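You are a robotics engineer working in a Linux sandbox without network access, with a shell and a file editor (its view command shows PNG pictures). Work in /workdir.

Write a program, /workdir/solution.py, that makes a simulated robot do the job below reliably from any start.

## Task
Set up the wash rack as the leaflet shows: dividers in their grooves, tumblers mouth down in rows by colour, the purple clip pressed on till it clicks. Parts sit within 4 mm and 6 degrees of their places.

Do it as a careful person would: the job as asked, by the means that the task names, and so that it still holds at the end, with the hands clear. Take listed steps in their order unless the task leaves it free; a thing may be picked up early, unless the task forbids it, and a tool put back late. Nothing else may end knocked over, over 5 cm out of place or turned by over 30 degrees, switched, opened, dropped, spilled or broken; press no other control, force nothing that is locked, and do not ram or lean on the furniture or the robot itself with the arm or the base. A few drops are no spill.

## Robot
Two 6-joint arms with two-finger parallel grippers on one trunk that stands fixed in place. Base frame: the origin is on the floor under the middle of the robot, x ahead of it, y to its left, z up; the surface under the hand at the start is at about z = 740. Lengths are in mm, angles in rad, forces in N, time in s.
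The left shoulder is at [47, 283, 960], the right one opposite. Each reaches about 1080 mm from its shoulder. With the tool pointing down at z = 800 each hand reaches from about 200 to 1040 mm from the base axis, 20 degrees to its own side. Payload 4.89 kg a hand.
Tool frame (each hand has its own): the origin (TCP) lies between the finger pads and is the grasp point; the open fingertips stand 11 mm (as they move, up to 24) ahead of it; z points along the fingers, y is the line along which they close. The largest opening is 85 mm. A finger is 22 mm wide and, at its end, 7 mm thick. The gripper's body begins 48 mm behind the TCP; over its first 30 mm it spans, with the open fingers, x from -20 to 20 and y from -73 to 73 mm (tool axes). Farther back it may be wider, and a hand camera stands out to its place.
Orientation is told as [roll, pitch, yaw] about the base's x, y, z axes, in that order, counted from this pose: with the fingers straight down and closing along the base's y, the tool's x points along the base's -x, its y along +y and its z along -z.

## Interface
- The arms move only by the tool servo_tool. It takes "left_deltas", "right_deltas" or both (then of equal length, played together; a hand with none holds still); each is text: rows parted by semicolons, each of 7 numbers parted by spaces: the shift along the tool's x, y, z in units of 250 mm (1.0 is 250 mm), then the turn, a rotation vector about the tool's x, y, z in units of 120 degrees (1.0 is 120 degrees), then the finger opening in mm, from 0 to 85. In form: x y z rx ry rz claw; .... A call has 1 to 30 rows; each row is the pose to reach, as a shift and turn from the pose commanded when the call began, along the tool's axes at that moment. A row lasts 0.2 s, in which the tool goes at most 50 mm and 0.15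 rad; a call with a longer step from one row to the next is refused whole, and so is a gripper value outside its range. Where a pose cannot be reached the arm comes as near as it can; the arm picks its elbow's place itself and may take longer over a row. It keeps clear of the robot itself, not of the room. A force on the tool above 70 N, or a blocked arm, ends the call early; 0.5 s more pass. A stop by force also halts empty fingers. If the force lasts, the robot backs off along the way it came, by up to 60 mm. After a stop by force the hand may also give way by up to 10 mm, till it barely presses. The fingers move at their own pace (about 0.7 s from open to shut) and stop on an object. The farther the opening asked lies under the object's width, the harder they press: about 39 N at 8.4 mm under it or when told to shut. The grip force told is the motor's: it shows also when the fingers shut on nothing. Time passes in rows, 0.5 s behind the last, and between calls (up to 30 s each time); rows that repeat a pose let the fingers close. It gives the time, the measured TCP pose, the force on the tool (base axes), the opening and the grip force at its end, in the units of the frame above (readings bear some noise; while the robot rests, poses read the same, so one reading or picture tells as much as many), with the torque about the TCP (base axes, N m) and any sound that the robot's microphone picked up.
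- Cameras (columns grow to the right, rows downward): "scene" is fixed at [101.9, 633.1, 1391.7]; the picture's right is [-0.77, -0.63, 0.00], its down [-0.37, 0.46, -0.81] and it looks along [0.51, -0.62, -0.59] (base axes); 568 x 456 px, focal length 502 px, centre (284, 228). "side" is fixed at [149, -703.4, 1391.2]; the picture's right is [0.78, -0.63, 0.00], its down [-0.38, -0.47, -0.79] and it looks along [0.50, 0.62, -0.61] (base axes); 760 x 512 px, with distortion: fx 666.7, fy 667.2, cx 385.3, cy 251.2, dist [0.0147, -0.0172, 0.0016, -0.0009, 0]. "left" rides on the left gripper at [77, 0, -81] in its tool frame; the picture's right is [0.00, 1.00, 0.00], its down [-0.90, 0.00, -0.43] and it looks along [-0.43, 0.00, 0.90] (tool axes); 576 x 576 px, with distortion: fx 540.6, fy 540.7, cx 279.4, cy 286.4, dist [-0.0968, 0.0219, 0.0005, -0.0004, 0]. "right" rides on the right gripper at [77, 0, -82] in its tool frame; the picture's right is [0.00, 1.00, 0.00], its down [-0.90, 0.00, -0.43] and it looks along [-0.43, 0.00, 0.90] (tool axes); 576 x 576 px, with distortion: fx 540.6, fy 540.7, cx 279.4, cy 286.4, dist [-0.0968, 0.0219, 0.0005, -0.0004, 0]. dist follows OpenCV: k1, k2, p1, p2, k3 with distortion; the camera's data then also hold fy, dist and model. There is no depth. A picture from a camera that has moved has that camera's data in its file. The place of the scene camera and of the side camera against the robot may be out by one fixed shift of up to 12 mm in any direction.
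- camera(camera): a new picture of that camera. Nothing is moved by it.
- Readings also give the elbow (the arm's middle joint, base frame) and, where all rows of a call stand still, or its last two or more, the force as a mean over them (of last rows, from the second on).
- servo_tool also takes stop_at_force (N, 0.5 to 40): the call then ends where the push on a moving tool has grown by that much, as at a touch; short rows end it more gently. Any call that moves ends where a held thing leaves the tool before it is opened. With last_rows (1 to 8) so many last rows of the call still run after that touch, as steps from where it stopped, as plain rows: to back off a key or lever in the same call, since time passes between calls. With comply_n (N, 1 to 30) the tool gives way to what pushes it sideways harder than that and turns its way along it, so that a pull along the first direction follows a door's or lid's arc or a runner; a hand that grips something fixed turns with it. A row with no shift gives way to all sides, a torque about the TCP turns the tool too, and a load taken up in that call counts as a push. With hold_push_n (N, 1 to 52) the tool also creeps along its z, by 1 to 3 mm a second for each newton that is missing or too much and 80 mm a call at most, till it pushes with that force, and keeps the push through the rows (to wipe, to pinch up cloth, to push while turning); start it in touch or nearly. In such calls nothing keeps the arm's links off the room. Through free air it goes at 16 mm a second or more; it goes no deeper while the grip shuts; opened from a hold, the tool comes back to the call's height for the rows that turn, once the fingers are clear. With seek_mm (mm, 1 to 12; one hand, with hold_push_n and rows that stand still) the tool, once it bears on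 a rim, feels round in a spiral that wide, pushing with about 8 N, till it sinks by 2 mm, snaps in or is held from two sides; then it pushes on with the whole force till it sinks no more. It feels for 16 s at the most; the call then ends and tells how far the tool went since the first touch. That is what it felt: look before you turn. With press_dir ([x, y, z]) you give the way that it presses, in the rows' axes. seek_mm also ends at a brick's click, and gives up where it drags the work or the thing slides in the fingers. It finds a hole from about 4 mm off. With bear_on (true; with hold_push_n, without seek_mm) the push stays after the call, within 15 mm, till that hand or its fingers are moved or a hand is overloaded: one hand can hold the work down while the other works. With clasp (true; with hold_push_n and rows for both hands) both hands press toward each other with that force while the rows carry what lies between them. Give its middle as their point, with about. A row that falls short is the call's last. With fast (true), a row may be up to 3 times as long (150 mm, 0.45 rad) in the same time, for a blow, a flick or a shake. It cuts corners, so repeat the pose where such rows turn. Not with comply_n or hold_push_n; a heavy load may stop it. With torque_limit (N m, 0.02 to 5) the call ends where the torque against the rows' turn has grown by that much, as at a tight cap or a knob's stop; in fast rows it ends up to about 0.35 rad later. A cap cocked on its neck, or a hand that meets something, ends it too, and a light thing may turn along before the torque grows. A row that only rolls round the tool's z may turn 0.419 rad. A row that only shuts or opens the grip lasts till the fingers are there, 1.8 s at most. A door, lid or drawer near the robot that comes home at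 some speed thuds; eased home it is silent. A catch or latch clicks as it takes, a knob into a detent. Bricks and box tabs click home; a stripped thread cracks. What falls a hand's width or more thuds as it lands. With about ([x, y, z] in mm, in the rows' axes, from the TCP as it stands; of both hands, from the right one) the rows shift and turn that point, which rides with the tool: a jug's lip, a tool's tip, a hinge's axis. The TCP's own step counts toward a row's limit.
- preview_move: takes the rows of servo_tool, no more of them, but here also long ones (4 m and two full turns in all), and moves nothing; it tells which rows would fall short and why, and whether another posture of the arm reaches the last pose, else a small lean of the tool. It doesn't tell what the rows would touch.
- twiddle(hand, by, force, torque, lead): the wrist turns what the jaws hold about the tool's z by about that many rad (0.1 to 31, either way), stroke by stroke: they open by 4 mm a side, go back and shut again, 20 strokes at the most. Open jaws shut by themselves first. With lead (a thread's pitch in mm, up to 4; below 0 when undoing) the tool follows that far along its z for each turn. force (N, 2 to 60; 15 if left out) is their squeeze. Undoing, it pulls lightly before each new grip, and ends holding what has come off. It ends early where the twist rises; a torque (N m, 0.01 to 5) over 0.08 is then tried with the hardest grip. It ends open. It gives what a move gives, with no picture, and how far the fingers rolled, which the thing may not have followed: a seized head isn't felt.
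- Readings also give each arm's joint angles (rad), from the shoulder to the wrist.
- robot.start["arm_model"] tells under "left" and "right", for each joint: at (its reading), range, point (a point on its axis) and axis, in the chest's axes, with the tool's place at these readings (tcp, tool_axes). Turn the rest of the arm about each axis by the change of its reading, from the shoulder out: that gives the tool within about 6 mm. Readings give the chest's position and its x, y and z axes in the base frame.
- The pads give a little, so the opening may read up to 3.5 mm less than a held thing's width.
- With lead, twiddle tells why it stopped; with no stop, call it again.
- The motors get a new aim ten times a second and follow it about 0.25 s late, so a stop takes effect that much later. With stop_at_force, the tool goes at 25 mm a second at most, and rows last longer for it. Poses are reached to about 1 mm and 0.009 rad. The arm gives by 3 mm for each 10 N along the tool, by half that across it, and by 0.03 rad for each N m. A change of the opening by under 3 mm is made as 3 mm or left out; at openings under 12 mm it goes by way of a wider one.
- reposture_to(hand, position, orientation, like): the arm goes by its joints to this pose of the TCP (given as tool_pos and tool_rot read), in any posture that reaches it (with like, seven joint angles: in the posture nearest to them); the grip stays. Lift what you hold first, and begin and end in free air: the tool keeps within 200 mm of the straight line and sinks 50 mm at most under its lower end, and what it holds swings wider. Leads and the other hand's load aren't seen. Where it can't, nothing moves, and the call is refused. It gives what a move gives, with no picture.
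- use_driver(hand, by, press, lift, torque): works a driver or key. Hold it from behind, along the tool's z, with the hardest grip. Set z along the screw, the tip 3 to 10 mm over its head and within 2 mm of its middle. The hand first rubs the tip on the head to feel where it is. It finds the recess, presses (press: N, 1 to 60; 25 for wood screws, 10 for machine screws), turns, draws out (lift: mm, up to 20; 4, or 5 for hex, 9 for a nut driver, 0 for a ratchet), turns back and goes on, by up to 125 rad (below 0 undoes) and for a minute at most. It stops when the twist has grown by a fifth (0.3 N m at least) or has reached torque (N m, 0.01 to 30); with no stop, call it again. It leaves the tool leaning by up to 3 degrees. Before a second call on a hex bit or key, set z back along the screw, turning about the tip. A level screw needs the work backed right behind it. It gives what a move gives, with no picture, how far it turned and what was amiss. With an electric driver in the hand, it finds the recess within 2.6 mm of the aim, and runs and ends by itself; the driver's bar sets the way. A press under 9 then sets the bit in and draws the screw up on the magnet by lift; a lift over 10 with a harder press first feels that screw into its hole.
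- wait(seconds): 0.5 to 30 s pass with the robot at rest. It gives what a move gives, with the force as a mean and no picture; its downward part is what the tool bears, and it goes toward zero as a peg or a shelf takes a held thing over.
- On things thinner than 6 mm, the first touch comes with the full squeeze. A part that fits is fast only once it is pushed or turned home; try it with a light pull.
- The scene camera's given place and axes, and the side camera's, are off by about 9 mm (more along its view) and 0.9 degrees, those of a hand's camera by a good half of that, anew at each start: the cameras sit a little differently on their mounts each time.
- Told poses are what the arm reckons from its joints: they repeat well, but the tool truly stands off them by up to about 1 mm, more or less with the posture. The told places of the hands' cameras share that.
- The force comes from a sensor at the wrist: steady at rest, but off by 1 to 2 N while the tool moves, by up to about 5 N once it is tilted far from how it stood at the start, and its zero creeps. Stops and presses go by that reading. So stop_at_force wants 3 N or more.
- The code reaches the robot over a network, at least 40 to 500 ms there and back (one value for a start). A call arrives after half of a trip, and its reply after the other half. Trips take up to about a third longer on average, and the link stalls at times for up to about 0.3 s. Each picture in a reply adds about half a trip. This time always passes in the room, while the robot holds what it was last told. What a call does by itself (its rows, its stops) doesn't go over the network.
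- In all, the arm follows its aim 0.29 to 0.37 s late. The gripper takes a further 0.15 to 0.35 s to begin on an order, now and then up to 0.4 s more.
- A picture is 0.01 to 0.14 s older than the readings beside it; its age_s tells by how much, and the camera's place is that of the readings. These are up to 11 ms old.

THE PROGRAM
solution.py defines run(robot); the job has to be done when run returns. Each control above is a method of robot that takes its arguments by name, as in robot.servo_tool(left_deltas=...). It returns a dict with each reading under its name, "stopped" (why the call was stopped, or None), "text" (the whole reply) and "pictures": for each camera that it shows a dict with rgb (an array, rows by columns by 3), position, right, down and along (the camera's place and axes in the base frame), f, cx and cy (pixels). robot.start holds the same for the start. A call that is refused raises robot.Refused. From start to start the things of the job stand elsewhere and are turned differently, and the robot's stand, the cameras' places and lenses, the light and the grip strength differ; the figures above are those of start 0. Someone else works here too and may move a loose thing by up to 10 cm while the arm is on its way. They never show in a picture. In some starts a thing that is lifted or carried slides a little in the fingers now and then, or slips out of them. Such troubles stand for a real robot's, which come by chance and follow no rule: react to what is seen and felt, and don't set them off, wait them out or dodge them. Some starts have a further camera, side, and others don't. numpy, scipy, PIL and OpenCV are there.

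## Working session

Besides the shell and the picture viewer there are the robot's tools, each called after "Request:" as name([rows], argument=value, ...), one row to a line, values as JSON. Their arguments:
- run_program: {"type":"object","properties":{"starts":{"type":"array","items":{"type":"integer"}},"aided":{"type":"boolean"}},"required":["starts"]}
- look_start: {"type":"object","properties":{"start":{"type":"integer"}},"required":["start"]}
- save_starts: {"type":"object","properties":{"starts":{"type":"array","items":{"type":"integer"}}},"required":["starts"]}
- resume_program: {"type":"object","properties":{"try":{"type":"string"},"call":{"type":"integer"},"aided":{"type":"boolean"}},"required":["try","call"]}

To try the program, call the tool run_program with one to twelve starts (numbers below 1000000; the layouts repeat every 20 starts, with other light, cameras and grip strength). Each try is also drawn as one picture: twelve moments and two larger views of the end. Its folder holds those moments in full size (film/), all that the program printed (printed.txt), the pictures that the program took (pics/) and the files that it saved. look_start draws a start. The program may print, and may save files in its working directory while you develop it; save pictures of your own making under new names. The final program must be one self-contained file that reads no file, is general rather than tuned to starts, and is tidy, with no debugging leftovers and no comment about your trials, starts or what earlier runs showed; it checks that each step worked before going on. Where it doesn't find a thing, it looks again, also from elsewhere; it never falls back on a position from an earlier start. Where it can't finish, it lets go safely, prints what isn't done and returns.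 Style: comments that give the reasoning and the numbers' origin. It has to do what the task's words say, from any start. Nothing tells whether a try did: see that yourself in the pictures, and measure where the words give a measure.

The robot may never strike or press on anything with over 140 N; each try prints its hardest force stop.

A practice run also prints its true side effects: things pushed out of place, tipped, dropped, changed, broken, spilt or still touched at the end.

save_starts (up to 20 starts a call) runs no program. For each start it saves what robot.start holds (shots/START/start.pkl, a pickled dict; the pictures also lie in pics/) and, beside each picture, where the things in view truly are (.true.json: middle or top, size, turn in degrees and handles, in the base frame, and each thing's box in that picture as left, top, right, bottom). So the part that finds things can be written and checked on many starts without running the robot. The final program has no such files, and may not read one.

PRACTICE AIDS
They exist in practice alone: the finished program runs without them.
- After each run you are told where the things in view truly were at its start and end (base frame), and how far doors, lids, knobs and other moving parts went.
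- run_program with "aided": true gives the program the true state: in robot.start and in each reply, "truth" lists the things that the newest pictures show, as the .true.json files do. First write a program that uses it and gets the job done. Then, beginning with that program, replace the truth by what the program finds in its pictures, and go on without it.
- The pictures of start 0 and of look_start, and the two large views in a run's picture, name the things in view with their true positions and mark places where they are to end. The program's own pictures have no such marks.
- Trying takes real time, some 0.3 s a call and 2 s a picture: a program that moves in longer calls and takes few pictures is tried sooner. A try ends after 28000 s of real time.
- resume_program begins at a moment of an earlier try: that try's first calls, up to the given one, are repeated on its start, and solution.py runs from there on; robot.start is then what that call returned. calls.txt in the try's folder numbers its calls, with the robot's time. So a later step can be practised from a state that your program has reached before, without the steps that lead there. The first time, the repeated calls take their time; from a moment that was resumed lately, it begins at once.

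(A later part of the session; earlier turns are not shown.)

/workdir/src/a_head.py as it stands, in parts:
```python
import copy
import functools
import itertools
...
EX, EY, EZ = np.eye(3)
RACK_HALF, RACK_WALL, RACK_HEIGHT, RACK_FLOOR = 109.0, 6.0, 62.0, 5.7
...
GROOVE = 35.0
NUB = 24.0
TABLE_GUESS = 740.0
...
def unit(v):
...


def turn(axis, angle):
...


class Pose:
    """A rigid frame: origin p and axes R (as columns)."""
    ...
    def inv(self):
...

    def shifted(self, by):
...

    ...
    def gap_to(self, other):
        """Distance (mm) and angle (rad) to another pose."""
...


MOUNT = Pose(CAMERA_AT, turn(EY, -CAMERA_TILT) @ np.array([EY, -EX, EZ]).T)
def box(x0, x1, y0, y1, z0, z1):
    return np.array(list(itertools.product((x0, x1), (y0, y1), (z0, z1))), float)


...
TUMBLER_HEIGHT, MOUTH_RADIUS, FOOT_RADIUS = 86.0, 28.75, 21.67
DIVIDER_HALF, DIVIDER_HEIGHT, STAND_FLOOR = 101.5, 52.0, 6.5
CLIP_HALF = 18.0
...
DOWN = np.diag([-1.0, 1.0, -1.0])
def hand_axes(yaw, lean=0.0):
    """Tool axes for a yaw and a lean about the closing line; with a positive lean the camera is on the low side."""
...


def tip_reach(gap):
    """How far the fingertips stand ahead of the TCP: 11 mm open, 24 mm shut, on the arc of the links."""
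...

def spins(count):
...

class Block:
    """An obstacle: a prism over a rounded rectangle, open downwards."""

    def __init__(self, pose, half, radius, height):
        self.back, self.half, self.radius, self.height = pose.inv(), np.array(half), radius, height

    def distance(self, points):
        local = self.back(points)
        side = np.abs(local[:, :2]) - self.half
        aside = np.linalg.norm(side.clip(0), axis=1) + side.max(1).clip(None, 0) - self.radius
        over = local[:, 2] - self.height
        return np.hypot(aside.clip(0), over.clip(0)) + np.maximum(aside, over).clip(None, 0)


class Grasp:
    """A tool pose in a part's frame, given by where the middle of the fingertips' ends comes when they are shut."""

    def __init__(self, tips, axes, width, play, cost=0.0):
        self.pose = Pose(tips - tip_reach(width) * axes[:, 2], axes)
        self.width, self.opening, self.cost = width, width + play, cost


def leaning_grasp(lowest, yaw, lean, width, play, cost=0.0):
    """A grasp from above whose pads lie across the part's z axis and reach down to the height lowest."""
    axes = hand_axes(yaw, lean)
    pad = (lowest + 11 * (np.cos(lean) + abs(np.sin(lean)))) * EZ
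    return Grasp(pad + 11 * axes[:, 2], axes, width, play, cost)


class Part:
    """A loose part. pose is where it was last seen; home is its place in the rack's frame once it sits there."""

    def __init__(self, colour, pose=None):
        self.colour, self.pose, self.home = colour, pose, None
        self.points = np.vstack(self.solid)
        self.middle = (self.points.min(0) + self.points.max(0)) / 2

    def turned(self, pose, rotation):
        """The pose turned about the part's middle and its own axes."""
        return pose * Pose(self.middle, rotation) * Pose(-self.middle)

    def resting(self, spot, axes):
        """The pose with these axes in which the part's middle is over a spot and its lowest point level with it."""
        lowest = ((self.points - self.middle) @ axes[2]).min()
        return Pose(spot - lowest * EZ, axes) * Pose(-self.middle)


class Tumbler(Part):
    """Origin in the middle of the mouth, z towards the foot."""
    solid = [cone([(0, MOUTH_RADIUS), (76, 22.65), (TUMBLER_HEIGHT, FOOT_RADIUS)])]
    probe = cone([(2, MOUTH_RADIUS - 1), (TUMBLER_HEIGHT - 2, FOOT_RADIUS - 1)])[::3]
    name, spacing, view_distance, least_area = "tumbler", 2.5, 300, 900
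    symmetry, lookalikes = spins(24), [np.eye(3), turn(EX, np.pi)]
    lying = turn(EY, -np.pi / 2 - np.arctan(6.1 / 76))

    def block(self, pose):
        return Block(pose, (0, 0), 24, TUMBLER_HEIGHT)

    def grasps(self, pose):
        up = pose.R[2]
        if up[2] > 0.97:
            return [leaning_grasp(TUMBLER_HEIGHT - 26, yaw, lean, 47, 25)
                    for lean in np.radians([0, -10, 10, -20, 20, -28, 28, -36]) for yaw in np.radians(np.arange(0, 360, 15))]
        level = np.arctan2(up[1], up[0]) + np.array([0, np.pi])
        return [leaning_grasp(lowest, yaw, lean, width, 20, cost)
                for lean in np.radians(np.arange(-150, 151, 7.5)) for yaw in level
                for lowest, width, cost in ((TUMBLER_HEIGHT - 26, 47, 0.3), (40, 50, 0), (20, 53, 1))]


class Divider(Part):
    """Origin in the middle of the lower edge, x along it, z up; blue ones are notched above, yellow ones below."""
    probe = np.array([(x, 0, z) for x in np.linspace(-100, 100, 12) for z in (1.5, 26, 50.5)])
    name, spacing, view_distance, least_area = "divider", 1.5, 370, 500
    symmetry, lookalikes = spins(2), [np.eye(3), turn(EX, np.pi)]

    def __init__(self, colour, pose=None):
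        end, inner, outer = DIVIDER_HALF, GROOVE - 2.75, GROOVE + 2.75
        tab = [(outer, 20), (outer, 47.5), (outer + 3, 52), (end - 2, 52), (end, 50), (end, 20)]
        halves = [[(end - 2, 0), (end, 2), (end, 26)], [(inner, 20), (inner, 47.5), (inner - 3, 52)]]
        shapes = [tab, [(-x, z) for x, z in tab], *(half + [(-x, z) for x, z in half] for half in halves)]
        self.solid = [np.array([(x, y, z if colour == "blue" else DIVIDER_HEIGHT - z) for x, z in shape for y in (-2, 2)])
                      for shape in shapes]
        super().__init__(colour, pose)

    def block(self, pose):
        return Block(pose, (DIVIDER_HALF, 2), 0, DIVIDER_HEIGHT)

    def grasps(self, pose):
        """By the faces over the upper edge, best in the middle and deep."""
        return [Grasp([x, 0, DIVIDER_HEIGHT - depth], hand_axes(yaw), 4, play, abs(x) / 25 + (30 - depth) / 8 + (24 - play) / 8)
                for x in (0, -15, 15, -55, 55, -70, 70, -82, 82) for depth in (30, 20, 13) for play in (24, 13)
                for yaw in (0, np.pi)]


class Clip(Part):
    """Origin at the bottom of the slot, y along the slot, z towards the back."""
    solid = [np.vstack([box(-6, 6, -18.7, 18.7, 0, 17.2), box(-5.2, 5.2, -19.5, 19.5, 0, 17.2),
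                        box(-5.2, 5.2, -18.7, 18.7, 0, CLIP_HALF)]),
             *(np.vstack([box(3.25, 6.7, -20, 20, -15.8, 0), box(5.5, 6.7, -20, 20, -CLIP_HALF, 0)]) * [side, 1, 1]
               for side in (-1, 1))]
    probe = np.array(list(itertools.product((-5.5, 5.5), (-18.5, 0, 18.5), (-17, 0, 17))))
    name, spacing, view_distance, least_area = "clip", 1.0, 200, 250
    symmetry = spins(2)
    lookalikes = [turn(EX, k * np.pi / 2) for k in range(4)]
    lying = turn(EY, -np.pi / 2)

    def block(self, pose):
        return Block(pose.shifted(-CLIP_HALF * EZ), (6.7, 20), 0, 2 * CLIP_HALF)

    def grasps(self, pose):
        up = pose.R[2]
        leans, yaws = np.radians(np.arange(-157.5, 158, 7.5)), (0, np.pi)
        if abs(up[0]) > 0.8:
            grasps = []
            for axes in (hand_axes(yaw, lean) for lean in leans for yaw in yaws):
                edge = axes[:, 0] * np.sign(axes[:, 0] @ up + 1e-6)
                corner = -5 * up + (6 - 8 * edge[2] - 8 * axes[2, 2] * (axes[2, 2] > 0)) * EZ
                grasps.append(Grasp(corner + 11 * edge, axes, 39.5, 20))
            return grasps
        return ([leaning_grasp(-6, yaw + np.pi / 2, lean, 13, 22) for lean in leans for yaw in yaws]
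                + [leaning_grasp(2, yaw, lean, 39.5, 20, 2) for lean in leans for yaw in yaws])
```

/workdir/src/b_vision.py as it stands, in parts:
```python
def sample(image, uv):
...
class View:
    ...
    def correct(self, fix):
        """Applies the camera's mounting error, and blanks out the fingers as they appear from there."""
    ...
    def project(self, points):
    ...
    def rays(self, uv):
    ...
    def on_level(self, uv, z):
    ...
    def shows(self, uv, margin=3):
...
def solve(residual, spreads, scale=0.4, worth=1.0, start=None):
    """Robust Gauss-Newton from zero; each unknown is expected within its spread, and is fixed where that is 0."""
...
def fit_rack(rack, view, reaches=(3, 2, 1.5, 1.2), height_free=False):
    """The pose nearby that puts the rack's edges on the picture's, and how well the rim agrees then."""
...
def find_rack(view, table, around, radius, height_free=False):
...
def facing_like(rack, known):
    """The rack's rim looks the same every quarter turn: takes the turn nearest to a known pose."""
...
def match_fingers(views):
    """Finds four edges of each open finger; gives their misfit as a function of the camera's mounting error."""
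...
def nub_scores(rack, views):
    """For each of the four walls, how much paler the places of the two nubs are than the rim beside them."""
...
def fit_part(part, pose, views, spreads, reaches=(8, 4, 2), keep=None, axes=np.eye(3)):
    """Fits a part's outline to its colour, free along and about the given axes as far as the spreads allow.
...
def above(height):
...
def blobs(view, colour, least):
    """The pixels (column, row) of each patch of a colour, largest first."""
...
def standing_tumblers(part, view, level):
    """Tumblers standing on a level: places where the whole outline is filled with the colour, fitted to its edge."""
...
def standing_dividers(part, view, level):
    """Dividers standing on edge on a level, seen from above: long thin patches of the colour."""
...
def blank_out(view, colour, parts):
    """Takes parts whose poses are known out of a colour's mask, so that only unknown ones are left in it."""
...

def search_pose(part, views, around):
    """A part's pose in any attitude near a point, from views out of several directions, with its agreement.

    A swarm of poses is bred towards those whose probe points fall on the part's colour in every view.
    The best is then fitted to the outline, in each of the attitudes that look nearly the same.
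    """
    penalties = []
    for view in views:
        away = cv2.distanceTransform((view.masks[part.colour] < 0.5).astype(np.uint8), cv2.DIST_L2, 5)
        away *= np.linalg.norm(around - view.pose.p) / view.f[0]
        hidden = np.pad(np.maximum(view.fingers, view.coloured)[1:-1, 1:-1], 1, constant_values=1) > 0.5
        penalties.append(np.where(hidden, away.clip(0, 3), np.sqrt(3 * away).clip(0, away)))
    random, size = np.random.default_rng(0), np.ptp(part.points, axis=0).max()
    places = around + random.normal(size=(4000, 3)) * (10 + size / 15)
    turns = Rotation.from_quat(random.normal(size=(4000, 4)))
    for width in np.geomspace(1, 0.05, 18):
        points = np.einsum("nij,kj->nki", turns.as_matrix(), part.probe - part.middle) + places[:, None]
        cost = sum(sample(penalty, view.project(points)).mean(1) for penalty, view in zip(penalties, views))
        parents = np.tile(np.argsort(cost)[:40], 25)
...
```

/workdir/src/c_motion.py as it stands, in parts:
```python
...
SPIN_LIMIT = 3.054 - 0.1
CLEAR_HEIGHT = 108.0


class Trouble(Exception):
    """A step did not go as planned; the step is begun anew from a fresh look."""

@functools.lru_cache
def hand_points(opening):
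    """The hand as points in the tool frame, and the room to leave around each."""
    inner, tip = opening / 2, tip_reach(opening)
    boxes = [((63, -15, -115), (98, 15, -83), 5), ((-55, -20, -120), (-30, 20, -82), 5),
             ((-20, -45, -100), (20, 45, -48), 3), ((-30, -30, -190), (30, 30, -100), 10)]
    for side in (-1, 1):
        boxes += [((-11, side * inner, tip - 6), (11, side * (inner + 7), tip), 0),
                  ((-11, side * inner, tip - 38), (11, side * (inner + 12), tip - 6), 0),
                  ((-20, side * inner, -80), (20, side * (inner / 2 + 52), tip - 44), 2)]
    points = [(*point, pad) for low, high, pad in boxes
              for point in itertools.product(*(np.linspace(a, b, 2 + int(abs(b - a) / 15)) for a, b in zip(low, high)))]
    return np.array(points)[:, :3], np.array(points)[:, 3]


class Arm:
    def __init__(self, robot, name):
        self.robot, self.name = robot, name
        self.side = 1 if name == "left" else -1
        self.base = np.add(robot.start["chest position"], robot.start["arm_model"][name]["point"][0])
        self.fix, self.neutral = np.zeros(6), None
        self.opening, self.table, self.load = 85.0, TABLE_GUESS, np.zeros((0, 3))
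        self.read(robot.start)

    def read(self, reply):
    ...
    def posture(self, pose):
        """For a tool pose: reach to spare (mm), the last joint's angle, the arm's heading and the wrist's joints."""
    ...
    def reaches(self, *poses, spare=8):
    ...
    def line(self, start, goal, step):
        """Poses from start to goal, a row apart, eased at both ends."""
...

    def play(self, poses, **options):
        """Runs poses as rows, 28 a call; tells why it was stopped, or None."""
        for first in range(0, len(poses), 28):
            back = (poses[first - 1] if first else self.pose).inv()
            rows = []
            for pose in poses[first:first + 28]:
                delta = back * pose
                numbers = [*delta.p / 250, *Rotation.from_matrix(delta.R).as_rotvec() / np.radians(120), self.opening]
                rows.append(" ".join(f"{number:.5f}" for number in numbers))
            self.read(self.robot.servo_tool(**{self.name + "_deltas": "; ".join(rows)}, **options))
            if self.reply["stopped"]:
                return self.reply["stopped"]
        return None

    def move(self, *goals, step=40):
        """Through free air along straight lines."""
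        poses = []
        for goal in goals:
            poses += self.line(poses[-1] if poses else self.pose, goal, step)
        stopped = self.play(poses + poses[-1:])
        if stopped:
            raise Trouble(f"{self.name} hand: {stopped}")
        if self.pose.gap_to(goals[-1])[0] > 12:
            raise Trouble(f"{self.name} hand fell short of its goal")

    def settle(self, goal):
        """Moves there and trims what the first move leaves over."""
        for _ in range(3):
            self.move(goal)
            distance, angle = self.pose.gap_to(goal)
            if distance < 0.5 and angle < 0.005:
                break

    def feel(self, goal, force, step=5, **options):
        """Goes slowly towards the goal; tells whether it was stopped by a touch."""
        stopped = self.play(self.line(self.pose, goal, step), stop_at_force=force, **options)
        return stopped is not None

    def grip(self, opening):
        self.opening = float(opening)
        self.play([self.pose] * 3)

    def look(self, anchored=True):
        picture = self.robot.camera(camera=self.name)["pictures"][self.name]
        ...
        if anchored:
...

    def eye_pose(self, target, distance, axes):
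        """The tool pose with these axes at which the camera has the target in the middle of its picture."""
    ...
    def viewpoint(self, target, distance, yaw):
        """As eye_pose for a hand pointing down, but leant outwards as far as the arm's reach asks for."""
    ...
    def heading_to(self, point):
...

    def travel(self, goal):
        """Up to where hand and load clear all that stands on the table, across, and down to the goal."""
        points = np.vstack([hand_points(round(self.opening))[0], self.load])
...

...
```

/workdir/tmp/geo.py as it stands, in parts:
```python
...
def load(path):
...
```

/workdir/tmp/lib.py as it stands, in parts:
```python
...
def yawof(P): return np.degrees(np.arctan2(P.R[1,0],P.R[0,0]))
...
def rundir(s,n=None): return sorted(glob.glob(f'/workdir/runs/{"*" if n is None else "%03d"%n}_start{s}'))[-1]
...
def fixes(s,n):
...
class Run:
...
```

View /workdir/start0/pics/000_scene.png

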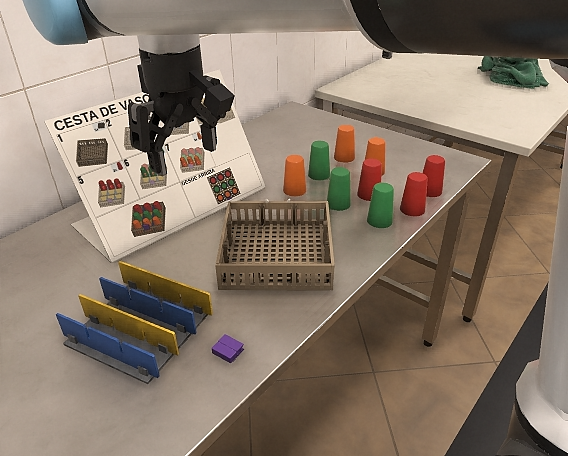

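View /workdir/runs/011_start4/film.png

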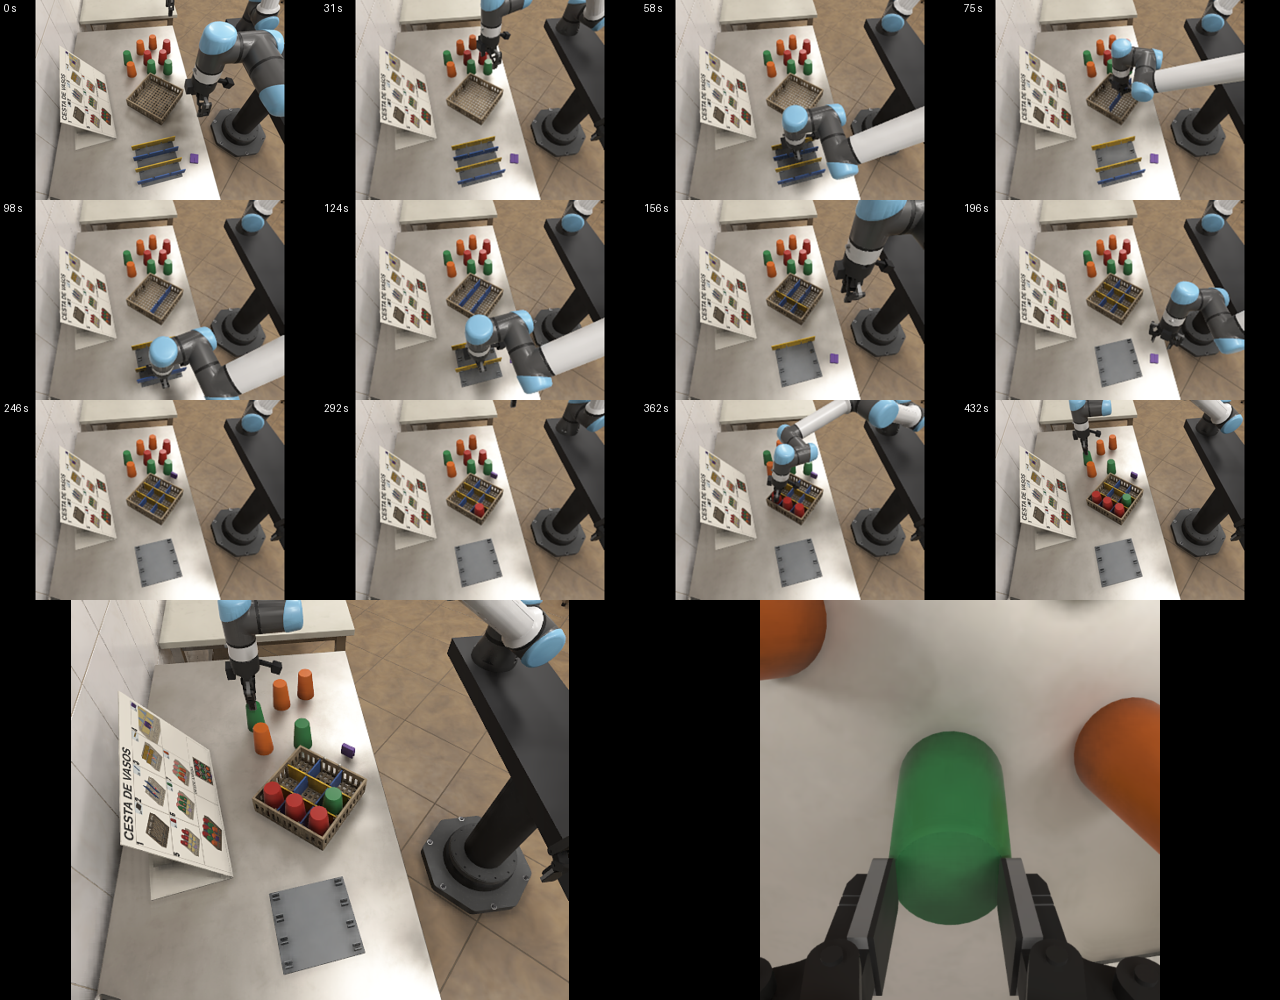

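```bash
cd /workdir; grep -n "left the tool" -B3 -A3 runs/010_start0/trace.txt runs/011_start*/trace.txt | cut -c1-420; cat runs/011_start4/printed.txt; grep "# " runs/011_start4/trace.txt | cut -c1-200
```

```text
runs/010_start0/trace.txt-44-38 69.7 servo l [691.9, 300.4, 797.0] [0.0, -0.003, 0.225] F [0.0, -0.6, 0.3] gap 3.8 34.9  
runs/010_start0/trace.txt-45-39 PIC 15 left
runs/010_start0/trace.txt-46-40 72.0 servo l [691.9, 300.1, 826.3] [0.004, 0.007, 0.234] F [-0.3, -0.9, -0.7] gap 3.8 35.7  
runs/010_start0/trace.txt:47:41 74.4 servo l [639.3, 185.3, 942.8] [0.007, 0.002, -0.337] F [0.2, -0.8, -0.5] gap 0.0 31.8  ['stopped in row 9 (left hand): the held thing left the tool; the commanded pose is now the measured one']
runs/010_start0/trace.txt-48-Traceback (most recent call last):
runs/010_start0/trace.txt-49-  File "solution.py", line 1097, in run
runs/010_start0/trace.txt-50-    try: _run(spy)
--
runs/010_start0/trace.txt-63-    ~~~~~~~~~^^^^^^^^^^^^^^
runs/010_start0/trace.txt-64-  File "solution.py", line 713, in move
runs/010_start0/trace.txt-65-    raise Trouble(f"{self.name} hand: {stopped}")
runs/010_start0/trace.txt:66:<run_path>.Trouble: left hand: stopped in row 9 (left hand): the held thing left the tool; the commanded pose is now the measured one
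runs/010_start0/trace.txt-67-
--
runs/011_start3/trace.txt-70-59 100.5 servo l [737.9, 387.4, 795.3] [0.0, 0.003, 0.039] F [-0.1, -0.4, 0.1] gap 30.0 0.0 {'stop_at_force': 5} 
runs/011_start3/trace.txt-71-60 102.5 servo l [737.9, 387.4, 795.3] [0.0, 0.003, 0.036] F [0.1, -0.4, 0.1] gap 4.0 36.0  
runs/011_start3/trace.txt-72-61 PIC 21 left
runs/011_start3/trace.txt:73:62 104.6 servo l [738.0, 387.3, 825.3] [0.0, 0.0, 0.03] F [0.1, -0.5, -0.4] gap 0.0 31.8  ['stopped in row 5 (left hand): the held thing left the tool; the commanded pose is now the measured one']
runs/011_start3/trace.txt-74-Traceback (most recent call last):
runs/011_start3/trace.txt-75-  File "solution.py", line 1097, in run
runs/011_start3/trace.txt-76-    try: _run(spy)
--
runs/011_start3/trace.txt-85-    ~~~~~~~~^^^^^^^^^^^^^^^^^^^^^^^^^^^^^^^^^^
runs/011_start3/trace.txt-86-  File "solution.py", line 713, in move
runs/011_start3/trace.txt-87-    raise Trouble(f"{self.name} hand: {stopped}")
runs/011_start3/trace.txt:88:<run_path>.Trouble: left hand: stopped in row 5 (left hand): the held thing left the tool; the commanded pose is now the measured one
runs/011_start3/trace.txt-89-
--
runs/011_start4/trace.txt-331-261 427.4 servo r [884.3, -257.7, 820.2] [-0.004, -0.002, 0.001] F [-0.3, 0.0, 0.2] gap 72.5 0.1 {'stop_at_force': 5} 
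runs/011_start4/trace.txt-332-262 429.9 servo r [884.2, -257.3, 820.4] [0.0, -0.004, 0.002] F [-0.2, -0.2, 0.5] gap 45.6 25.1  
runs/011_start4/trace.txt-333-263 PIC 78 right
runs/011_start4/trace.txt:334:264 431.6 servo r [885.2, -258.2, 850.7] [0.002, 0.003, 0.002] F [-0.6, 0.2, 0.0] gap 34.7 0.1  ['stopped in row 5 (right hand): the held thing left the tool; the commanded pose is now the measured one']
runs/011_start4/trace.txt-335-Traceback (most recent call last):
runs/011_start4/trace.txt-336-  File "solution.py", line 1097, in run
runs/011_start4/trace.txt-337-    try: _run(spy)
--
runs/011_start4/trace.txt-346-    ~~~~~~~~^^^^^^^^^^^^^^^^^^^^^^^^^^^^^^^^^^
runs/011_start4/trace.txt-347-  File "solution.py", line 713, in move
runs/011_start4/trace.txt-348-    raise Trouble(f"{self.name} hand: {stopped}")
runs/011_start4/trace.txt:349:<run_path>.Trouble: right hand: stopped in row 5 (right hand): the held thing left the tool; the commanded pose is now the measured one
runs/011_start4/trace.txt-350-
Traceback (most recent call last):
  File "solution.py", line 1097, in run
    try: _run(spy)
         ~~~~^^^^^
  File "solution.py", line 1069, in run
    job.set_tumbler(colour, Pose((x - 1.3 * (x > 0 and y == 0), y, RACK_FLOOR)))
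    ~~~~~~~~~~~~~~~^^^^^^^^^^^^^^^^^^^^^^^^^^^^^^^^^^^^^^^^^^^^^^^^^^^^^^^^^^^^^
  File "solution.py", line 1042, in set_tumbler
    held = self.take(arm, part, pose2, grasp, 32)
  File "solution.py", line 901, in take
    arm.move(target.shifted(30 * EZ), step=12)
    ~~~~~~~~^^^^^^^^^^^^^^^^^^^^^^^^^^^^^^^^^^
  File "solution.py", line 713, in move
    raise Trouble(f"{self.name} hand: {stopped}")
<run_path>.Trouble: right hand: stopped in row 5 (right hand): the held thing left the tool; the commanded pose is now the measured one

   # rack [749.87  48.37 739.42] 0.985
   # cal left [ 2.36 -2.94 -1.85  1.91 -2.44  0.01] [749.61  46.34 739.67]
   # nubs [0.42 0.01 2.02 0.48]
   # cal right [ 1.89 -3.04 -0.68  0.76  1.64 -2.95] [749.69  47.16 738.8 ]
   # tumblers [('red', array([ 634., -333.])), ('red', array([ 671., -241.])), ('red', array([ 765., -244.])), ('green', array([ 750., -165.])), ('green', array([ 887., -257.])), ('orange', array([ 80
   # divider [783.26 350.51 747.21] 0.8590604026845637
   # see_rack [749.95  46.87 739.67] -130.33174449682878 0.8928571428571429
   # seat True [ 0.85  0.47 51.94]
   # see_rack [749.86  47.31 739.67] -130.33999301623163 0.9393939393939394
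   # placed [  0.54 -35.82   6.94] 0.8355263157894737
   # divider [772.07 449.7  747.32] 0.8590604026845637
   # see_rack [749.98  46.97 739.67] -130.31346233007602 0.9197080291970803
   # seat True [0.22 0.23 5.05]
   # see_rack [749.96  47.36 739.67] -130.3514093371621 0.9272727272727272
   # placed [ 1.01 34.37  7.3 ] 0.7777777777777778
   # divider [776.81 400.31 747.26] 1.0
   # see_rack [749.67  47.07 739.67] -130.36446980549238 0.9552238805970149
   # seat False [0.48 0.4  0.79]
   # see_rack [749.93  47.3  739.67] -130.34661526382948 0.9079754601226994
   # placed [-33.7   -1.29   8.49] 0.9538461538461539
   # divider [789.08 300.88 747.15] 0.9530201342281879
   # see_rack [749.94  47.12 739.67] -130.33361779794086 0.9541984732824428
   # seat False [0.02 0.05 0.79]
   # see_rack [749.84  47.52 739.67] -130.38362476244234 0.9316770186335404
   # placed [34.53 -0.03  5.7 ] 0.9619047619047619
   # clip [(array([613.4, 386.3, 746.4]), array([-0.97,  0.25,  0.  ]), np.float64(0.88)), (array([614.1, 386.4, 746.4]), array([ 0.97, -0.25,  0.  ]), np.float64(0.54)), (array([614.8, 385. , 746.4])
   # plan 4.131050864789751 [ 0.68 -0.18 -0.71] [ 0.46  0.54 -0.71]
   # clip again [-1.87  0.7   1.42] 0.8352272727272727
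   # see_rack [750.07  47.39 739.67] -130.38375693482246 0.9685534591194969
   # in hand [3.08 0.18 0.55] [ 0.24  6.45 -0.16] 0.616822429906542
   # rack close [ 0.67 -0.98  0.  ] 0.6376811594202898
   # seat True [-0.02  0.3  22.47]
   # pressed [  0.31   0.95 -15.77]
   # see_rack [749.95  47.44 739.67] -130.38953754063215 0.9585492227979274
   # placed [106.   0.  62.] 0.0
   # tumblers [('red', array([ 634., -333.])), ('red', array([ 671., -240.])), ('red', array([ 765., -244.])), ('green', array([ 750., -165.])), ('green', array([ 887., -257.])), ('orange', array([ 80
   # plan 0.9397010479534756 [ 0.  0. -1.] [ 0.  0. -1.]
   # tumbler again [-1.9   0.9   1.05] 0.9924242424242424
   # see_rack [749.89  46.86 738.8 ] -130.21675033971698 0.9365079365079365
   # in hand [ 0.71 -0.14 -0.75] [ 0.05  0.58 -0.  ] 0.9052631578947369
   # seat True [-0.41 -0.62  0.8 ]
   # see_rack [749.9   46.42 738.8 ] -130.21195651758796 0.9259259259259259
   # placed [-67.77 -69.71   5.7 ] 1.0
   # tumblers [('red', array([ 671., -240.])), ('red', array([ 764., -244.])), ('green', array([ 887., -257.])), ('green', array([ 750., -165.])), ('orange', array([ 802., -346.])), ('orange', array([
   # plan 1.2362889261857675 [ 0.17 -0.04 -0.98] [ 0.17 -0.03 -0.98]
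   # tumbler again [-1.45  0.69  1.01] 0.8787878787878788
   # see_rack [749.68  46.86 738.8 ] -130.1804492523536 0.9658119658119658
   # in hand [ 0.89 -0.41  4.78] [-0.1   0.42  0.04] 0.92
   # seat True [ 0.41 -1.06  1.47]
   # see_rack [749.77  46.91 738.8 ] -130.2473048322588 0.9133333333333333
   # placed [-69.72   0.83   5.7 ] 0.975
   # tumblers [('red', array([ 764., -244.])), ('green', array([ 750., -165.])), ('green', array([ 887., -257.])), ('orange', array([ 868., -162.])), ('orange', array([ 802., -346.])), ('orange', arra
   # plan 1.2617866836519749 [ 0.15 -0.09 -0.98] [ 0.17 -0.03 -0.98]
   # tumbler again [-1.88  0.12  0.97] 0.9848484848484849
   # see_rack [749.73  47.04 738.8 ] -130.19821933919627 0.9391304347826087
   # in hand [ 0.53 -0.32 -1.22] [-0.17  1.48  0.07] 0.8762886597938144
   # seat True [-0.35  0.33  1.73]
   # see_rack [749.96  46.72 738.8 ] -130.20611701883854 0.9338235294117647
   # placed [-71.49  68.95   5.7 ] 0.9512195121951219
   # tumblers [('green', array([ 887., -257.])), ('green', array([ 750., -165.])), ('orange', array([ 802., -345.])), ('orange', array([ 869., -161.])), ('orange', array([ 718., -386.])), ('green', ar
   # plan 0.9301630124915784 [ 0.  0. -1.] [ 0.  0. -1.]
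   # tumbler again [0.27 0.81 0.83] 0.9090909090909091
   # see_rack [750.13  46.6  738.8 ] -130.19468348124084 0.904
   # in hand [ 0.56 -0.18 -1.8 ] [ 0.16 -0.23 -0.01] 0.946236559139785
   # seat True [0.12 0.42 1.73]
   # see_rack [749.81  46.64 738.8 ] -130.24434749447622 0.8962962962962963
   # placed [ -1.06 -69.45   5.7 ] 0.9024390243902439
   # tumblers [('green', array([ 750., -165.])), ('green', array([ 887., -257.])), ('orange', array([ 802., -346.])), ('orange', array([ 868., -162.])), ('orange', array([ 718., -387.]))]
   # plan 1.1038019813112938 [ 0.  0. -1.] [ 0.  0. -1.]
   # tumbler again [-2.04 -0.    0.68] 1.0
```

```bash
cd /workdir; grep -h "stop_at_force': 38\|stop_at_force': 8" -A1 runs/011_start*/trace.txt | cut -c1-700; grep -h "seat True \[ 0.16" -B1 runs/011_start1/trace.txt; cat tmp/t13.py; cat tmp/src_v1/b_vision.py | sed -n '/def resting_poses/,$p'; cat runs/011_start4/calls.txt | head -5 | cut -c1-300
```

```text
144 224.1 servo l [671.6, -64.1, 843.3] [-0.005, 1.049, 1.075] F [1.5, 2.8, 2.8] gap 40.1 23.6 {'stop_at_force': 8} ["stopped in row 5 (left hand): the force on the tool changed by as much as was asked; the commanded pose now lies on the row's line, as far along as the tool got"]
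   # seat True [ 0.77  0.14 25.78]
--
152 241.9 servo l [661.5, -82.8, 843.4] [0.0, 0.0, -0.49] F [-7.2, 4.8, 29.3] gap 0.0 13.9 {'stop_at_force': 38} ['heard: snap']
   # pressed [ 0.54 -0.41  0.09]
--
142 223.0 servo l [668.7, -47.4, 843.3] [0.009, 0.677, -2.28] F [0.0, 0.0, 0.6] gap 40.0 24.8 {'stop_at_force': 8} ["stopped in row 6 (left hand): the force on the tool changed by as much as was asked; the commanded pose now lies on the row's line, as far along as the tool got"]
   # seat True [-0.02  0.3  22.47]
--
149 239.2 servo l [681.7, -32.4, 828.1] [-0.004, 0.004, -0.707] F [-0.2, -0.3, -0.3] gap 0.0 19.0 {'stop_at_force': 38} 
   # pressed [  0.31   0.95 -15.77]
47 74.9 servo l [681.1, 27.7, 845.9] [0.0, 0.0, 1.084] F [-0.1, -0.1, 0.0] gap 4.1 20.2 {'stop_at_force': 6} ["stopped in row 6 (left hand): the force on the tool changed by as much as was asked; the commanded pose now lies on the row's line, as far along as the tool got"]
   # seat True [ 0.16 -0.04 51.84]
from lib import *
for s,n in [(s,9) for s in [0,2,3,5,6,9,10,13,15,16]]+[(s,11) for s in (1,2,3,4)]:
    L=getlog(s,n); v=View(L[1 if n==9 else 2][1],gap=85); v.correct(match_fingers([v])[0]); r0,q=find_rack(v,738,(700,20),200,True); print(s,round(q,2),end=' ')
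    for h,ids in ((('left',(5,2,3,7)),('right',(13,10,11,15))) if n==9 else (('left',(5,3,4,6)),('right',(9,7,8,10)))):
        vs=[View(L[i][1],View(L[0 if h=='left' or n==11 else 18][1]).neutral if 0 else None,gap=85) for i in ids]
        nt=View(L[{(9,'left'):0,(9,'right'):18,(11,'left'):1,(11,'right'):0}[n,h]][1]).neutral
        vs=[View(L[i][1],nt,gap=85) for i in ids]
        c=calibrate(vs,r0)
        if c is None: print('   fail',end=''); continue
        f,r=c; print('|',r.p.round(1),np.array([rack_agreement(r,v) for v in vs]),np.sort(nub_scores(r,vs))[-2:].round(1),end=' ')
    print()
def resting_poses(part, views, level):
    """Poses in which a part could rest on a level and fill the first view's largest patch of its colour; best first."""
    view, fits = views[0], []
    for uv in blobs(view, part.colour, 100)[:1]:
        patch = np.zeros(view.size[::-1] // 2, np.uint8)
        patch[tuple((uv // 2).clip(0, view.size // 2 - 1).T[::-1])] = 1
        points = np.vstack(part.solid)
        for attitude in part.attitudes:
            turned = points @ attitude.T
            middle = (turned.min(0) + turned.max(0)) / 2
            centre = view.on_level(uv.mean(0), level + np.ptp(turned[:, 2]) / 2)[0]
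            poses = [Pose(centre, turn(EZ, yaw)) * Pose(-middle, attitude) for yaw in np.radians(np.arange(0, 360, 7.5))]
            masks = [silhouette(part.solid, pose, view, 2) for pose in poses]
            overlap = np.array([(mask & patch).sum() / max(1, (mask | patch).sum()) for mask in masks])
            peaks = np.flatnonzero((overlap >= np.roll(overlap, 1)) & (overlap > np.roll(overlap, -1)) & (overlap > 0.5))
            fits += [fit_part(part, poses[k], views, ON_LEVEL, (5, 3, 1.5)) for k in peaks]
    return sorted(fits, key=lambda fit: -fit[1])


1 2.3 s servo_tool
2 2.4 s camera
3 4.8 s servo_tool
4 7.5 s servo_tool
5 7.6 s camera
```

```bash
cd /workdir; python - <<'E'
s=open('src/b_vision.py').read()
i=s.index('def search_pose')
s=s[:i]+'''def patch_near(view, part, point):
    """The pixels of the part's colour that lie where it could be if it touched the ray through a point."""
    size = np.linalg.norm(np.ptp(part.points, axis=0)) * view.f[0] / np.linalg.norm(point - view.pose.p)
    aim = view.project(point)
    patches = [uv for uv in blobs(view, part.colour, 60) if np.linalg.norm(uv - aim, axis=1).min() < size / 2 + 60]
    if not patches:
        return None
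    main = patches[0]
    return np.vstack([uv for uv in patches if len(uv) > len(main) / 6
                      and np.linalg.norm(uv - main.mean(0), axis=1).max() < 0.8 * size or uv is main])


def search_pose(part, views, around):
    """A part's pose in any attitude near a point, from views out of several directions, with its agreement.

    A swarm of poses is bred towards those whose probe points fall on the part's colour in every view and span
    its whole patch. The best is then fitted to the outline, in each of the attitudes that look nearly the same.
    """
    patches = [patch_near(view, part, around) for view in views]
    if any(uv is None for uv in patches):
        return None, 0.0
    across = [np.eye(3) - np.outer(ray, ray) for view, uv in zip(views, patches) for ray in [unit(view.rays(uv.mean(0))[0])]]
    around = np.linalg.solve(sum(across), sum(plane @ view.pose.p for plane, view in zip(across, views)))
    compass = np.array([spin.R[:2, 0] for spin in spins(12)]).T
    clues = []
    for view, uv in zip(views, patches):
        scale = np.linalg.norm(around - view.pose.p) / view.f[0]
        away = scale * cv2.distanceTransform((view.masks[part.colour] < 0.5).astype(np.uint8), cv2.DIST_L2, 5)
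        hidden = np.pad(np.maximum(view.fingers, view.coloured)[1:-1, 1:-1], 1, constant_values=1) > 0.5
        clues.append((view, np.where(hidden, away.clip(0, 3), np.sqrt(3 * away).clip(0, away)).astype(np.float32),
                      np.percentile(uv @ compass, 99.5, axis=0), scale))

    def cost(points):
        total = 0
        for view, penalty, extent, scale in clues:
            uv = view.project(points)
            total = total + sample(penalty, uv).mean(1) + np.log1p(scale * (extent - (uv @ compass).max(1)).clip(0)).mean(1)
        return total
    random, half = np.random.default_rng(0), np.ptp(part.points, axis=0) / 2
    swing = 20 / (20 + np.linalg.norm(np.cross(np.eye(3), half), axis=1))
    fits = []
    while len(fits) < 4 * len(part.lookalikes) and max((agree for _, agree in fits), default=0) < 0.8:
        places = around + random.normal(size=(4000, 3)) * half.max() / 8
        turns = Rotation.from_quat(random.normal(size=(4000, 4)))
        for width in np.geomspace(1, 0.05, 18):
            points = np.einsum("nij,kj->nki", turns.as_matrix(), part.probe - part.middle) + places[:, None]
            parents = np.tile(np.argsort(cost(points))[:40], 25)
            noise = random.normal(size=(len(parents), 6)) * width * (np.arange(len(parents)) >= 40)[:, None]
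            places = places[parents] + noise[:, :3] * (3 + half.max() / 10)
            turns = turns[parents] * Rotation.from_rotvec(noise[:, 3:] * swing)
        best = Pose(places[0], turns[0].as_matrix()) * Pose(-part.middle)
        fits += [fit_part(part, part.turned(best, flip), views, FREE, (6, 4, 2.5, 1.5)) for flip in part.lookalikes]
    return max(fits, key=lambda fit: fit[1])
'''
open('src/b_vision.py','w').write(s)
E
cat > tmp/t14.py <<'E'
from lib import *
def show(f,t): print(f[0] and (f[0](P.middle).round(1),f[0].R[:,2].round(2),f[0].R[2].round(2)),round(float(f[1]),2),round(time.time()-t,1))
for s,ids in ((1,(38,39)),(4,(38,39)),(2,(38,39))):
    R=Run(s,11)
    if s==2: R.f['left']=(np.array([3.3,.5,-.7,5,3,-7.5]),0)
    vs=[R.view(i) for i in ids]; P=Clip('purple')
    c=vs[0].on_level(blobs(vs[0],'purple',100)[0].mean(0),760)[0]
    t=time.time(); show(search_pose(P,vs,c),t)
V=pickle.load(open(rundir(0,5)+'/views.pkl','rb')); fx=fixes(0,10)['left'][0]
nt=View(V[19][1]).neutral
vs=[View(V[i][1],nt,fx,85) for i in (15,16,17,18)]
for sub in ((0,1,2),(1,3),(0,1,3),(1,2,3)):
    t=time.time(); show(search_pose(P,[vs[k] for k in sub],np.array([540,255,760.])),t)
E
cd tmp; python t14.py
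```

```text
(array([582.7, 231.4, 746.9]), array([0.13, 0.99, 0.01]), array([-1.  , -0.  ,  0.01])) 0.99 0.2
(array([613.2, 386.4, 746.7]), array([-0.97,  0.25, -0.02]), array([ 1.  ,  0.01, -0.02])) 0.9 0.2
(array([524.9, 184.8, 758.9]), array([0.02, 0.03, 1.  ]), array([0.04, 0.02, 1.  ])) 0.9 0.2
(array([525.7, 266.6, 747.5]), array([-0.11,  0.99,  0.03]), array([1.  , 0.  , 0.03])) 0.88 0.3
(array([525.7, 266.7, 747.5]), array([-0.11,  0.99,  0.03]), array([-1.  , -0.  ,  0.03])) 0.91 0.2
(array([525.7, 266.7, 747.5]), array([-0.11,  0.99,  0.03]), array([-1.  , -0.  ,  0.03])) 0.88 0.3
(array([525.7, 266.6, 747.5]), array([-0.11,  0.99,  0.03]), array([1.  , 0.  , 0.03])) 0.89 0.3
```

```bash
cd /workdir; python - <<'E'
s=open('src/a_head.py').read()
i=s.index('class Block:'); j=s.index('class Grasp:')
s=s[:i]+'''class Block:
    """An obstacle: a box between two corners of its frame, its sides padded by a radius that may taper upwards."""

    def __init__(self, pose, low, high, radii=(0, 0)):
        self.back, self.radii = pose.inv(), radii
        self.middle, self.half = np.add(low, high) / 2, np.abs(np.subtract(high, low)) / 2

    def distance(self, points):
        local = self.back(points) - self.middle
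        beyond = np.abs(local) - self.half
        radius = np.interp(local[:, 2], [-self.half[2], self.half[2]], self.radii)
        aside = np.hypot(*beyond[:, :2].clip(0).T) - radius
        return np.hypot(aside.clip(0), beyond[:, 2].clip(0))


def rack_blocks(rack):
    inner = RACK_HALF - RACK_WALL
    return ([Block(rack * spin, (inner, -RACK_HALF, 0), (RACK_HALF, RACK_HALF, RACK_HEIGHT)) for spin in spins(4)]
            + [Block(rack, (inner, y - 3.5, RACK_HEIGHT), (RACK_HALF, y + 3.5, RACK_HEIGHT + 6)) for y in (-NUB, NUB)]
            + [Block(rack, (-inner, -inner, 0), (inner, inner, RACK_FLOOR))])


def stand_blocks(slot):
    """The strip of the stand under a divider with this pose, and the lugs that hold it."""
    return [Block(slot, (-95, -25, -STAND_FLOOR), (95, 25, 0)),
            *(Block(slot, (69 * side, -8, 0), (85 * side, 8, 15)) for side in (-1, 1))]


'''+s[j:]
s=s.replace('''    def block(self, pose):
        return Block(pose, (0, 0), 24, TUMBLER_HEIGHT)
''','''    def block(self):
        return Block(self.pose, (0, 0, 0), (0, 0, TUMBLER_HEIGHT), (MOUTH_RADIUS, FOOT_RADIUS))
''')
s=s.replace('''    def block(self, pose):
        return Block(pose, (DIVIDER_HALF, 2), 0, DIVIDER_HEIGHT)

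''','')
s=s.replace('''    def block(self, pose):
        return Block(pose.shifted(-CLIP_HALF * EZ), (6.7, 20), 0, 2 * CLIP_HALF)

''','')
s=s.replace('''    """A loose part. pose is where it was last seen; home is its place in the rack's frame once it sits there."""

    def __init__(self, colour, pose=None):
        self.colour, self.pose, self.home = colour, pose, None
        self.points = np.vstack(self.solid)
        self.middle = (self.points.min(0) + self.points.max(0)) / 2
''','''    """A part, with the pose in which it was last seen."""

    def __init__(self, colour, pose=None):
        self.colour, self.pose = colour, pose
        self.points = np.vstack(self.solid)
        self.middle = (self.points.min(0) + self.points.max(0)) / 2

    @property
    def centre(self):
        return self.pose(self.middle)

    @property
    def upright(self):
        return self.pose.R[2, 2] > 0.97

    def block(self):
        return Block(self.pose, self.points.min(0), self.points.max(0))
''')
s=s.replace('''            return [leaning_grasp(TUMBLER_HEIGHT - 26, yaw, lean, 47, 25)
                    for lean in np.radians([0, -10, 10, -20, 20, -28, 28, -36]) for yaw in np.radians(np.arange(0, 360, 15))]''',
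'''            return [leaning_grasp(TUMBLER_HEIGHT - 26, yaw, lean, 47, play, (25 - play) / 10) for play in (25, 12)
                    for lean in np.radians([0, -10, 10, -20, 20, -28, 28, -36]) for yaw in np.radians(np.arange(0, 360, 15))]''')
s=s.replace('''        return [Grasp([x, 0, DIVIDER_HEIGHT - depth], hand_axes(yaw), 4, play, abs(x) / 25 + (30 - depth) / 8 + (24 - play) / 8)
                for x in (0, -15, 15, -55, 55, -70, 70, -82, 82) for depth in (30, 20, 13) for play in (24, 13)
                for yaw in (0, np.pi)]''','''        return [Grasp([x, 0, DIVIDER_HEIGHT - depth], hand_axes(yaw, lean), 4, play,
                      abs(x) / 25 + (30 - depth) / 8 + (24 - play) / 8 + 3 * abs(lean))
                for x in (0, -15, 15, -55, 55, -70, 70, -82, 82) for depth in (30, 20, 13) for play in (24, 13)
                for yaw in (0, np.pi) for lean in (0, -0.25, 0.25)]''')
s=s.replace('''np.array([EY, -EX, EZ]).T)
def box''','''np.array([EY, -EX, EZ]).T)


def box''')
open('src/a_head.py','w').write(s)

s=open('src/c_motion.py').read()
i=s.index('@functools.lru_cache'); j=s.index('class Arm:')
s=s[:i]+'''@functools.lru_cache
def hand_points(opening, width):
    """The hand as points in the tool frame while it shuts from an opening to a width, and the room to leave around each."""
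    inner, tip = opening / 2, tip_reach(width)
    boxes = [((63, -15, -115), (98, 15, -83), 5), ((-55, -20, -120), (-30, 20, -82), 5),
             ((-20, -45, -100), (20, 45, -48), 3), ((-30, -30, -190), (30, 30, -100), 10)]
    for side in (-1, 1):
        boxes += [((-11, side * inner, tip - 6), (11, side * (inner + 7), tip), 0),
                  ((-11, side * inner, tip - 38), (11, side * (inner + 12), tip - 6), 0),
                  ((-20, side * inner, -80), (20, side * (inner / 2 + 52), tip - 44), 2)]
    points = np.array([(*point, pad) for low, high, pad in boxes for point in itertools.product(
        *(np.linspace(a, b, 2 + int(abs(b - a) / (5.6 + 2 * pad))) for a, b in zip(low, high)))])
    return points[:, :3], points[:, 3]


def way_in(pose):
    """The steepest way up that stays in the plane of the pads: along it the open hand comes and goes."""
    closing = pose.R[:, 1]
    return unit(EZ - closing * closing[2] - 0.01 * pose.R[:, 2])


'''+s[j:]
s=s.replace('''        self.opening, self.table, self.load = 85.0, TABLE_GUESS, np.zeros((0, 3))
''','''        self.opening, self.table = 85.0, TABLE_GUESS
        self.rest = Pose((450, 500 * self.side, 1100), DOWN)
        self.part = self.grasp = self.held = None
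''')
i=s.index('    def play(self'); j=s.index('    def look(self')
s=s[:i]+'''    def play(self, poses, **options):
        """Runs poses as rows, 28 a call; tells why it was stopped, or None."""
        for first in range(0, len(poses), 28):
            back = (poses[first - 1] if first else self.pose).inv()
            rows = []
            for pose in poses[first:first + 28]:
                delta = back * pose
                numbers = [*delta.p / 250, *Rotation.from_matrix(delta.R).as_rotvec() / np.radians(120), self.opening]
                rows.append(" ".join(f"{number:.5f}" for number in numbers))
            self.read(self.robot.servo_tool(**{self.name + "_deltas": "; ".join(rows)}, **options))
            stopped = self.reply["stopped"]
            if self.part and (self.gap < 0.8 * self.grasp.width - 2 or "left the tool" in (stopped or "")):
                part, self.part = self.part, None
                raise Mislaid(part, self.pose.p, "slipped out of the hand")
            if stopped:
                return stopped
        return None

    def move(self, *goals, step=40):
        """Through free air along straight lines."""
        for _ in range(2):
            poses = []
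            for goal in goals:
                poses += self.line(poses[-1] if poses else self.pose, goal, step)
            stopped = self.play(poses + poses[-1:])
            if stopped:
                raise Trouble(f"the {self.name} hand was {stopped}")
            goals = goals[-1:]
            if self.pose.gap_to(goals[0])[0] < 5:
                return
        raise Trouble(f"the {self.name} hand fell short of its goal")

    def settle(self, goal):
        """Moves there and trims what the first move leaves over."""
        for _ in range(3):
            self.move(goal, step=25)
            distance, angle = self.pose.gap_to(goal)
            if distance < 0.7 and angle < 0.007:
                break

    def feel(self, goal, force, step=5):
        """Goes slowly towards the goal; tells whether it was stopped by a touch."""
        return self.play(self.line(self.pose, goal, step), stop_at_force=force) is not None

    def grip(self, opening):
        self.opening = float(opening)
        self.play([self.pose] * 3)

    def release(self):
        """Opens just enough to free the part and draws back from it."""
        self.part = None
        self.grip(self.grasp.width + LET_GO)
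        self.move(self.pose.shifted(45 * way_in(self.pose)), step=15)

'''+s[j:]
i=s.index('\n    def travel(self')
s=s[:i]+'''    def lifted(self, *poses):
        """The poses raised where need be, so that hand and load clear all on the table in any of their attitudes."""
        points = hand_points(0, 0)[0]
        if self.part:
            points = np.vstack([points, self.held(self.part.points)])
        hanging = max(-(points @ pose.R[2]).min() for pose in [poses[0], *self.line(poses[0], poses[-1], 100)])
        return [pose.shifted(max(0, self.table + CLEAR_HEIGHT + hanging - pose.p[2]) * EZ) for pose in poses]

    def travel(self, goal, opening=None):
        """Straight up, across and down to the goal; the fingers change their opening only when they are up."""
        start, end = self.lifted(self.pose, goal)
        stops = [start] if start.p[2] > self.pose.p[2] + 2 else []
        if opening not in (None, self.opening):
            if stops:
                self.move(stops.pop())
            self.opening = opening
        self.move(*stops, *[end] * int(end.p[2] > goal.p[2] + 2), goal, step=30 if self.part else 40)


class Planner:
    """Chooses how an arm takes and sets down a part among obstacles."""

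    def __init__(self, arm, blocks):
        self.arm, self.blocks, self.known = arm, blocks, {}

    def strain(self, pose, opening, width):
        """How awkward a working pose is; infinite where it is out of reach or the hand would touch something."""
        key = (*np.round(pose.p, 1), *np.round(pose.R, 2).flat, opening, width)
        if key not in self.known:
            self.known[key] = self.judge(pose, opening, width)
        return self.known[key]

    def judge(self, pose, opening, width):
        _, spin, heading, joints = self.arm.posture(pose)
        z = pose.R[:, 2]
        inward = max(0, -z[0] * np.cos(heading) - z[1] * np.sin(heading))
        points, pads = hand_points(opening, width)
        points, pads = np.vstack([pose(points), joints]), np.r_[pads, 65, 65, 65]
        if inward > 0.45 or (points[:, 2] - pads).min() < self.arm.table or not self.arm.reaches(pose, pose.shifted(105 * EZ)):
            return np.inf
        low = points[:, 2] - pads < self.arm.table + 150
        points, pads = points[low], pads[low]
        points, pads = np.vstack([points, points[pads == 0] + 30 * way_in(pose)]), np.r_[pads, pads[pads == 0]]
        strain = (spin / np.pi) ** 2 + 6 * (1 + z[2]) + 4 * inward
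        for block in self.blocks:
            if len(points) and block.distance(points[::25]).min() < 70:
                room = (block.distance(points) - pads).min()
                if room < 1:
                    return np.inf
                strain += 3 * np.exp(-room / 4)
        return strain

    def carry(self, part, pose, goals):
        """The least strain with which a part gets from a pose to one of the goals, that grasp and that goal; or None."""
        picks = sorted(((grasp.cost + self.strain(pose * grasp.pose, grasp.opening, grasp.width), grasp)
                        for grasp in part.grasps(pose)), key=lambda pick: pick[0])
        least, best = np.inf, None
        for cost, grasp in picks:
            if cost >= least:
                break
            for goal in goals:
                total = cost + self.strain(goal * grasp.pose, grasp.width + LET_GO, grasp.width)
                if total < least:
                    least, best = total, (total, grasp, goal)
        return best


'''
s=s.replace('''CLEAR_HEIGHT = 108.0
''','''CLEAR_HEIGHT = 106.0
LET_GO = 12.0
''')
s=s.replace('''

@functools.lru_cache''','''

class Mislaid(Trouble):
    """A part is not where it was thought to be; it is to be looked for near a point."""

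    def __init__(self, part, near, what):
        super().__init__(f"the {part.colour} {part.name} {what}")
        self.part, self.near = part, near


@functools.lru_cache''')
open('src/c_motion.py','w').write(s)
E
cat > src/d_job.py <<'E'
CELL = 70.0
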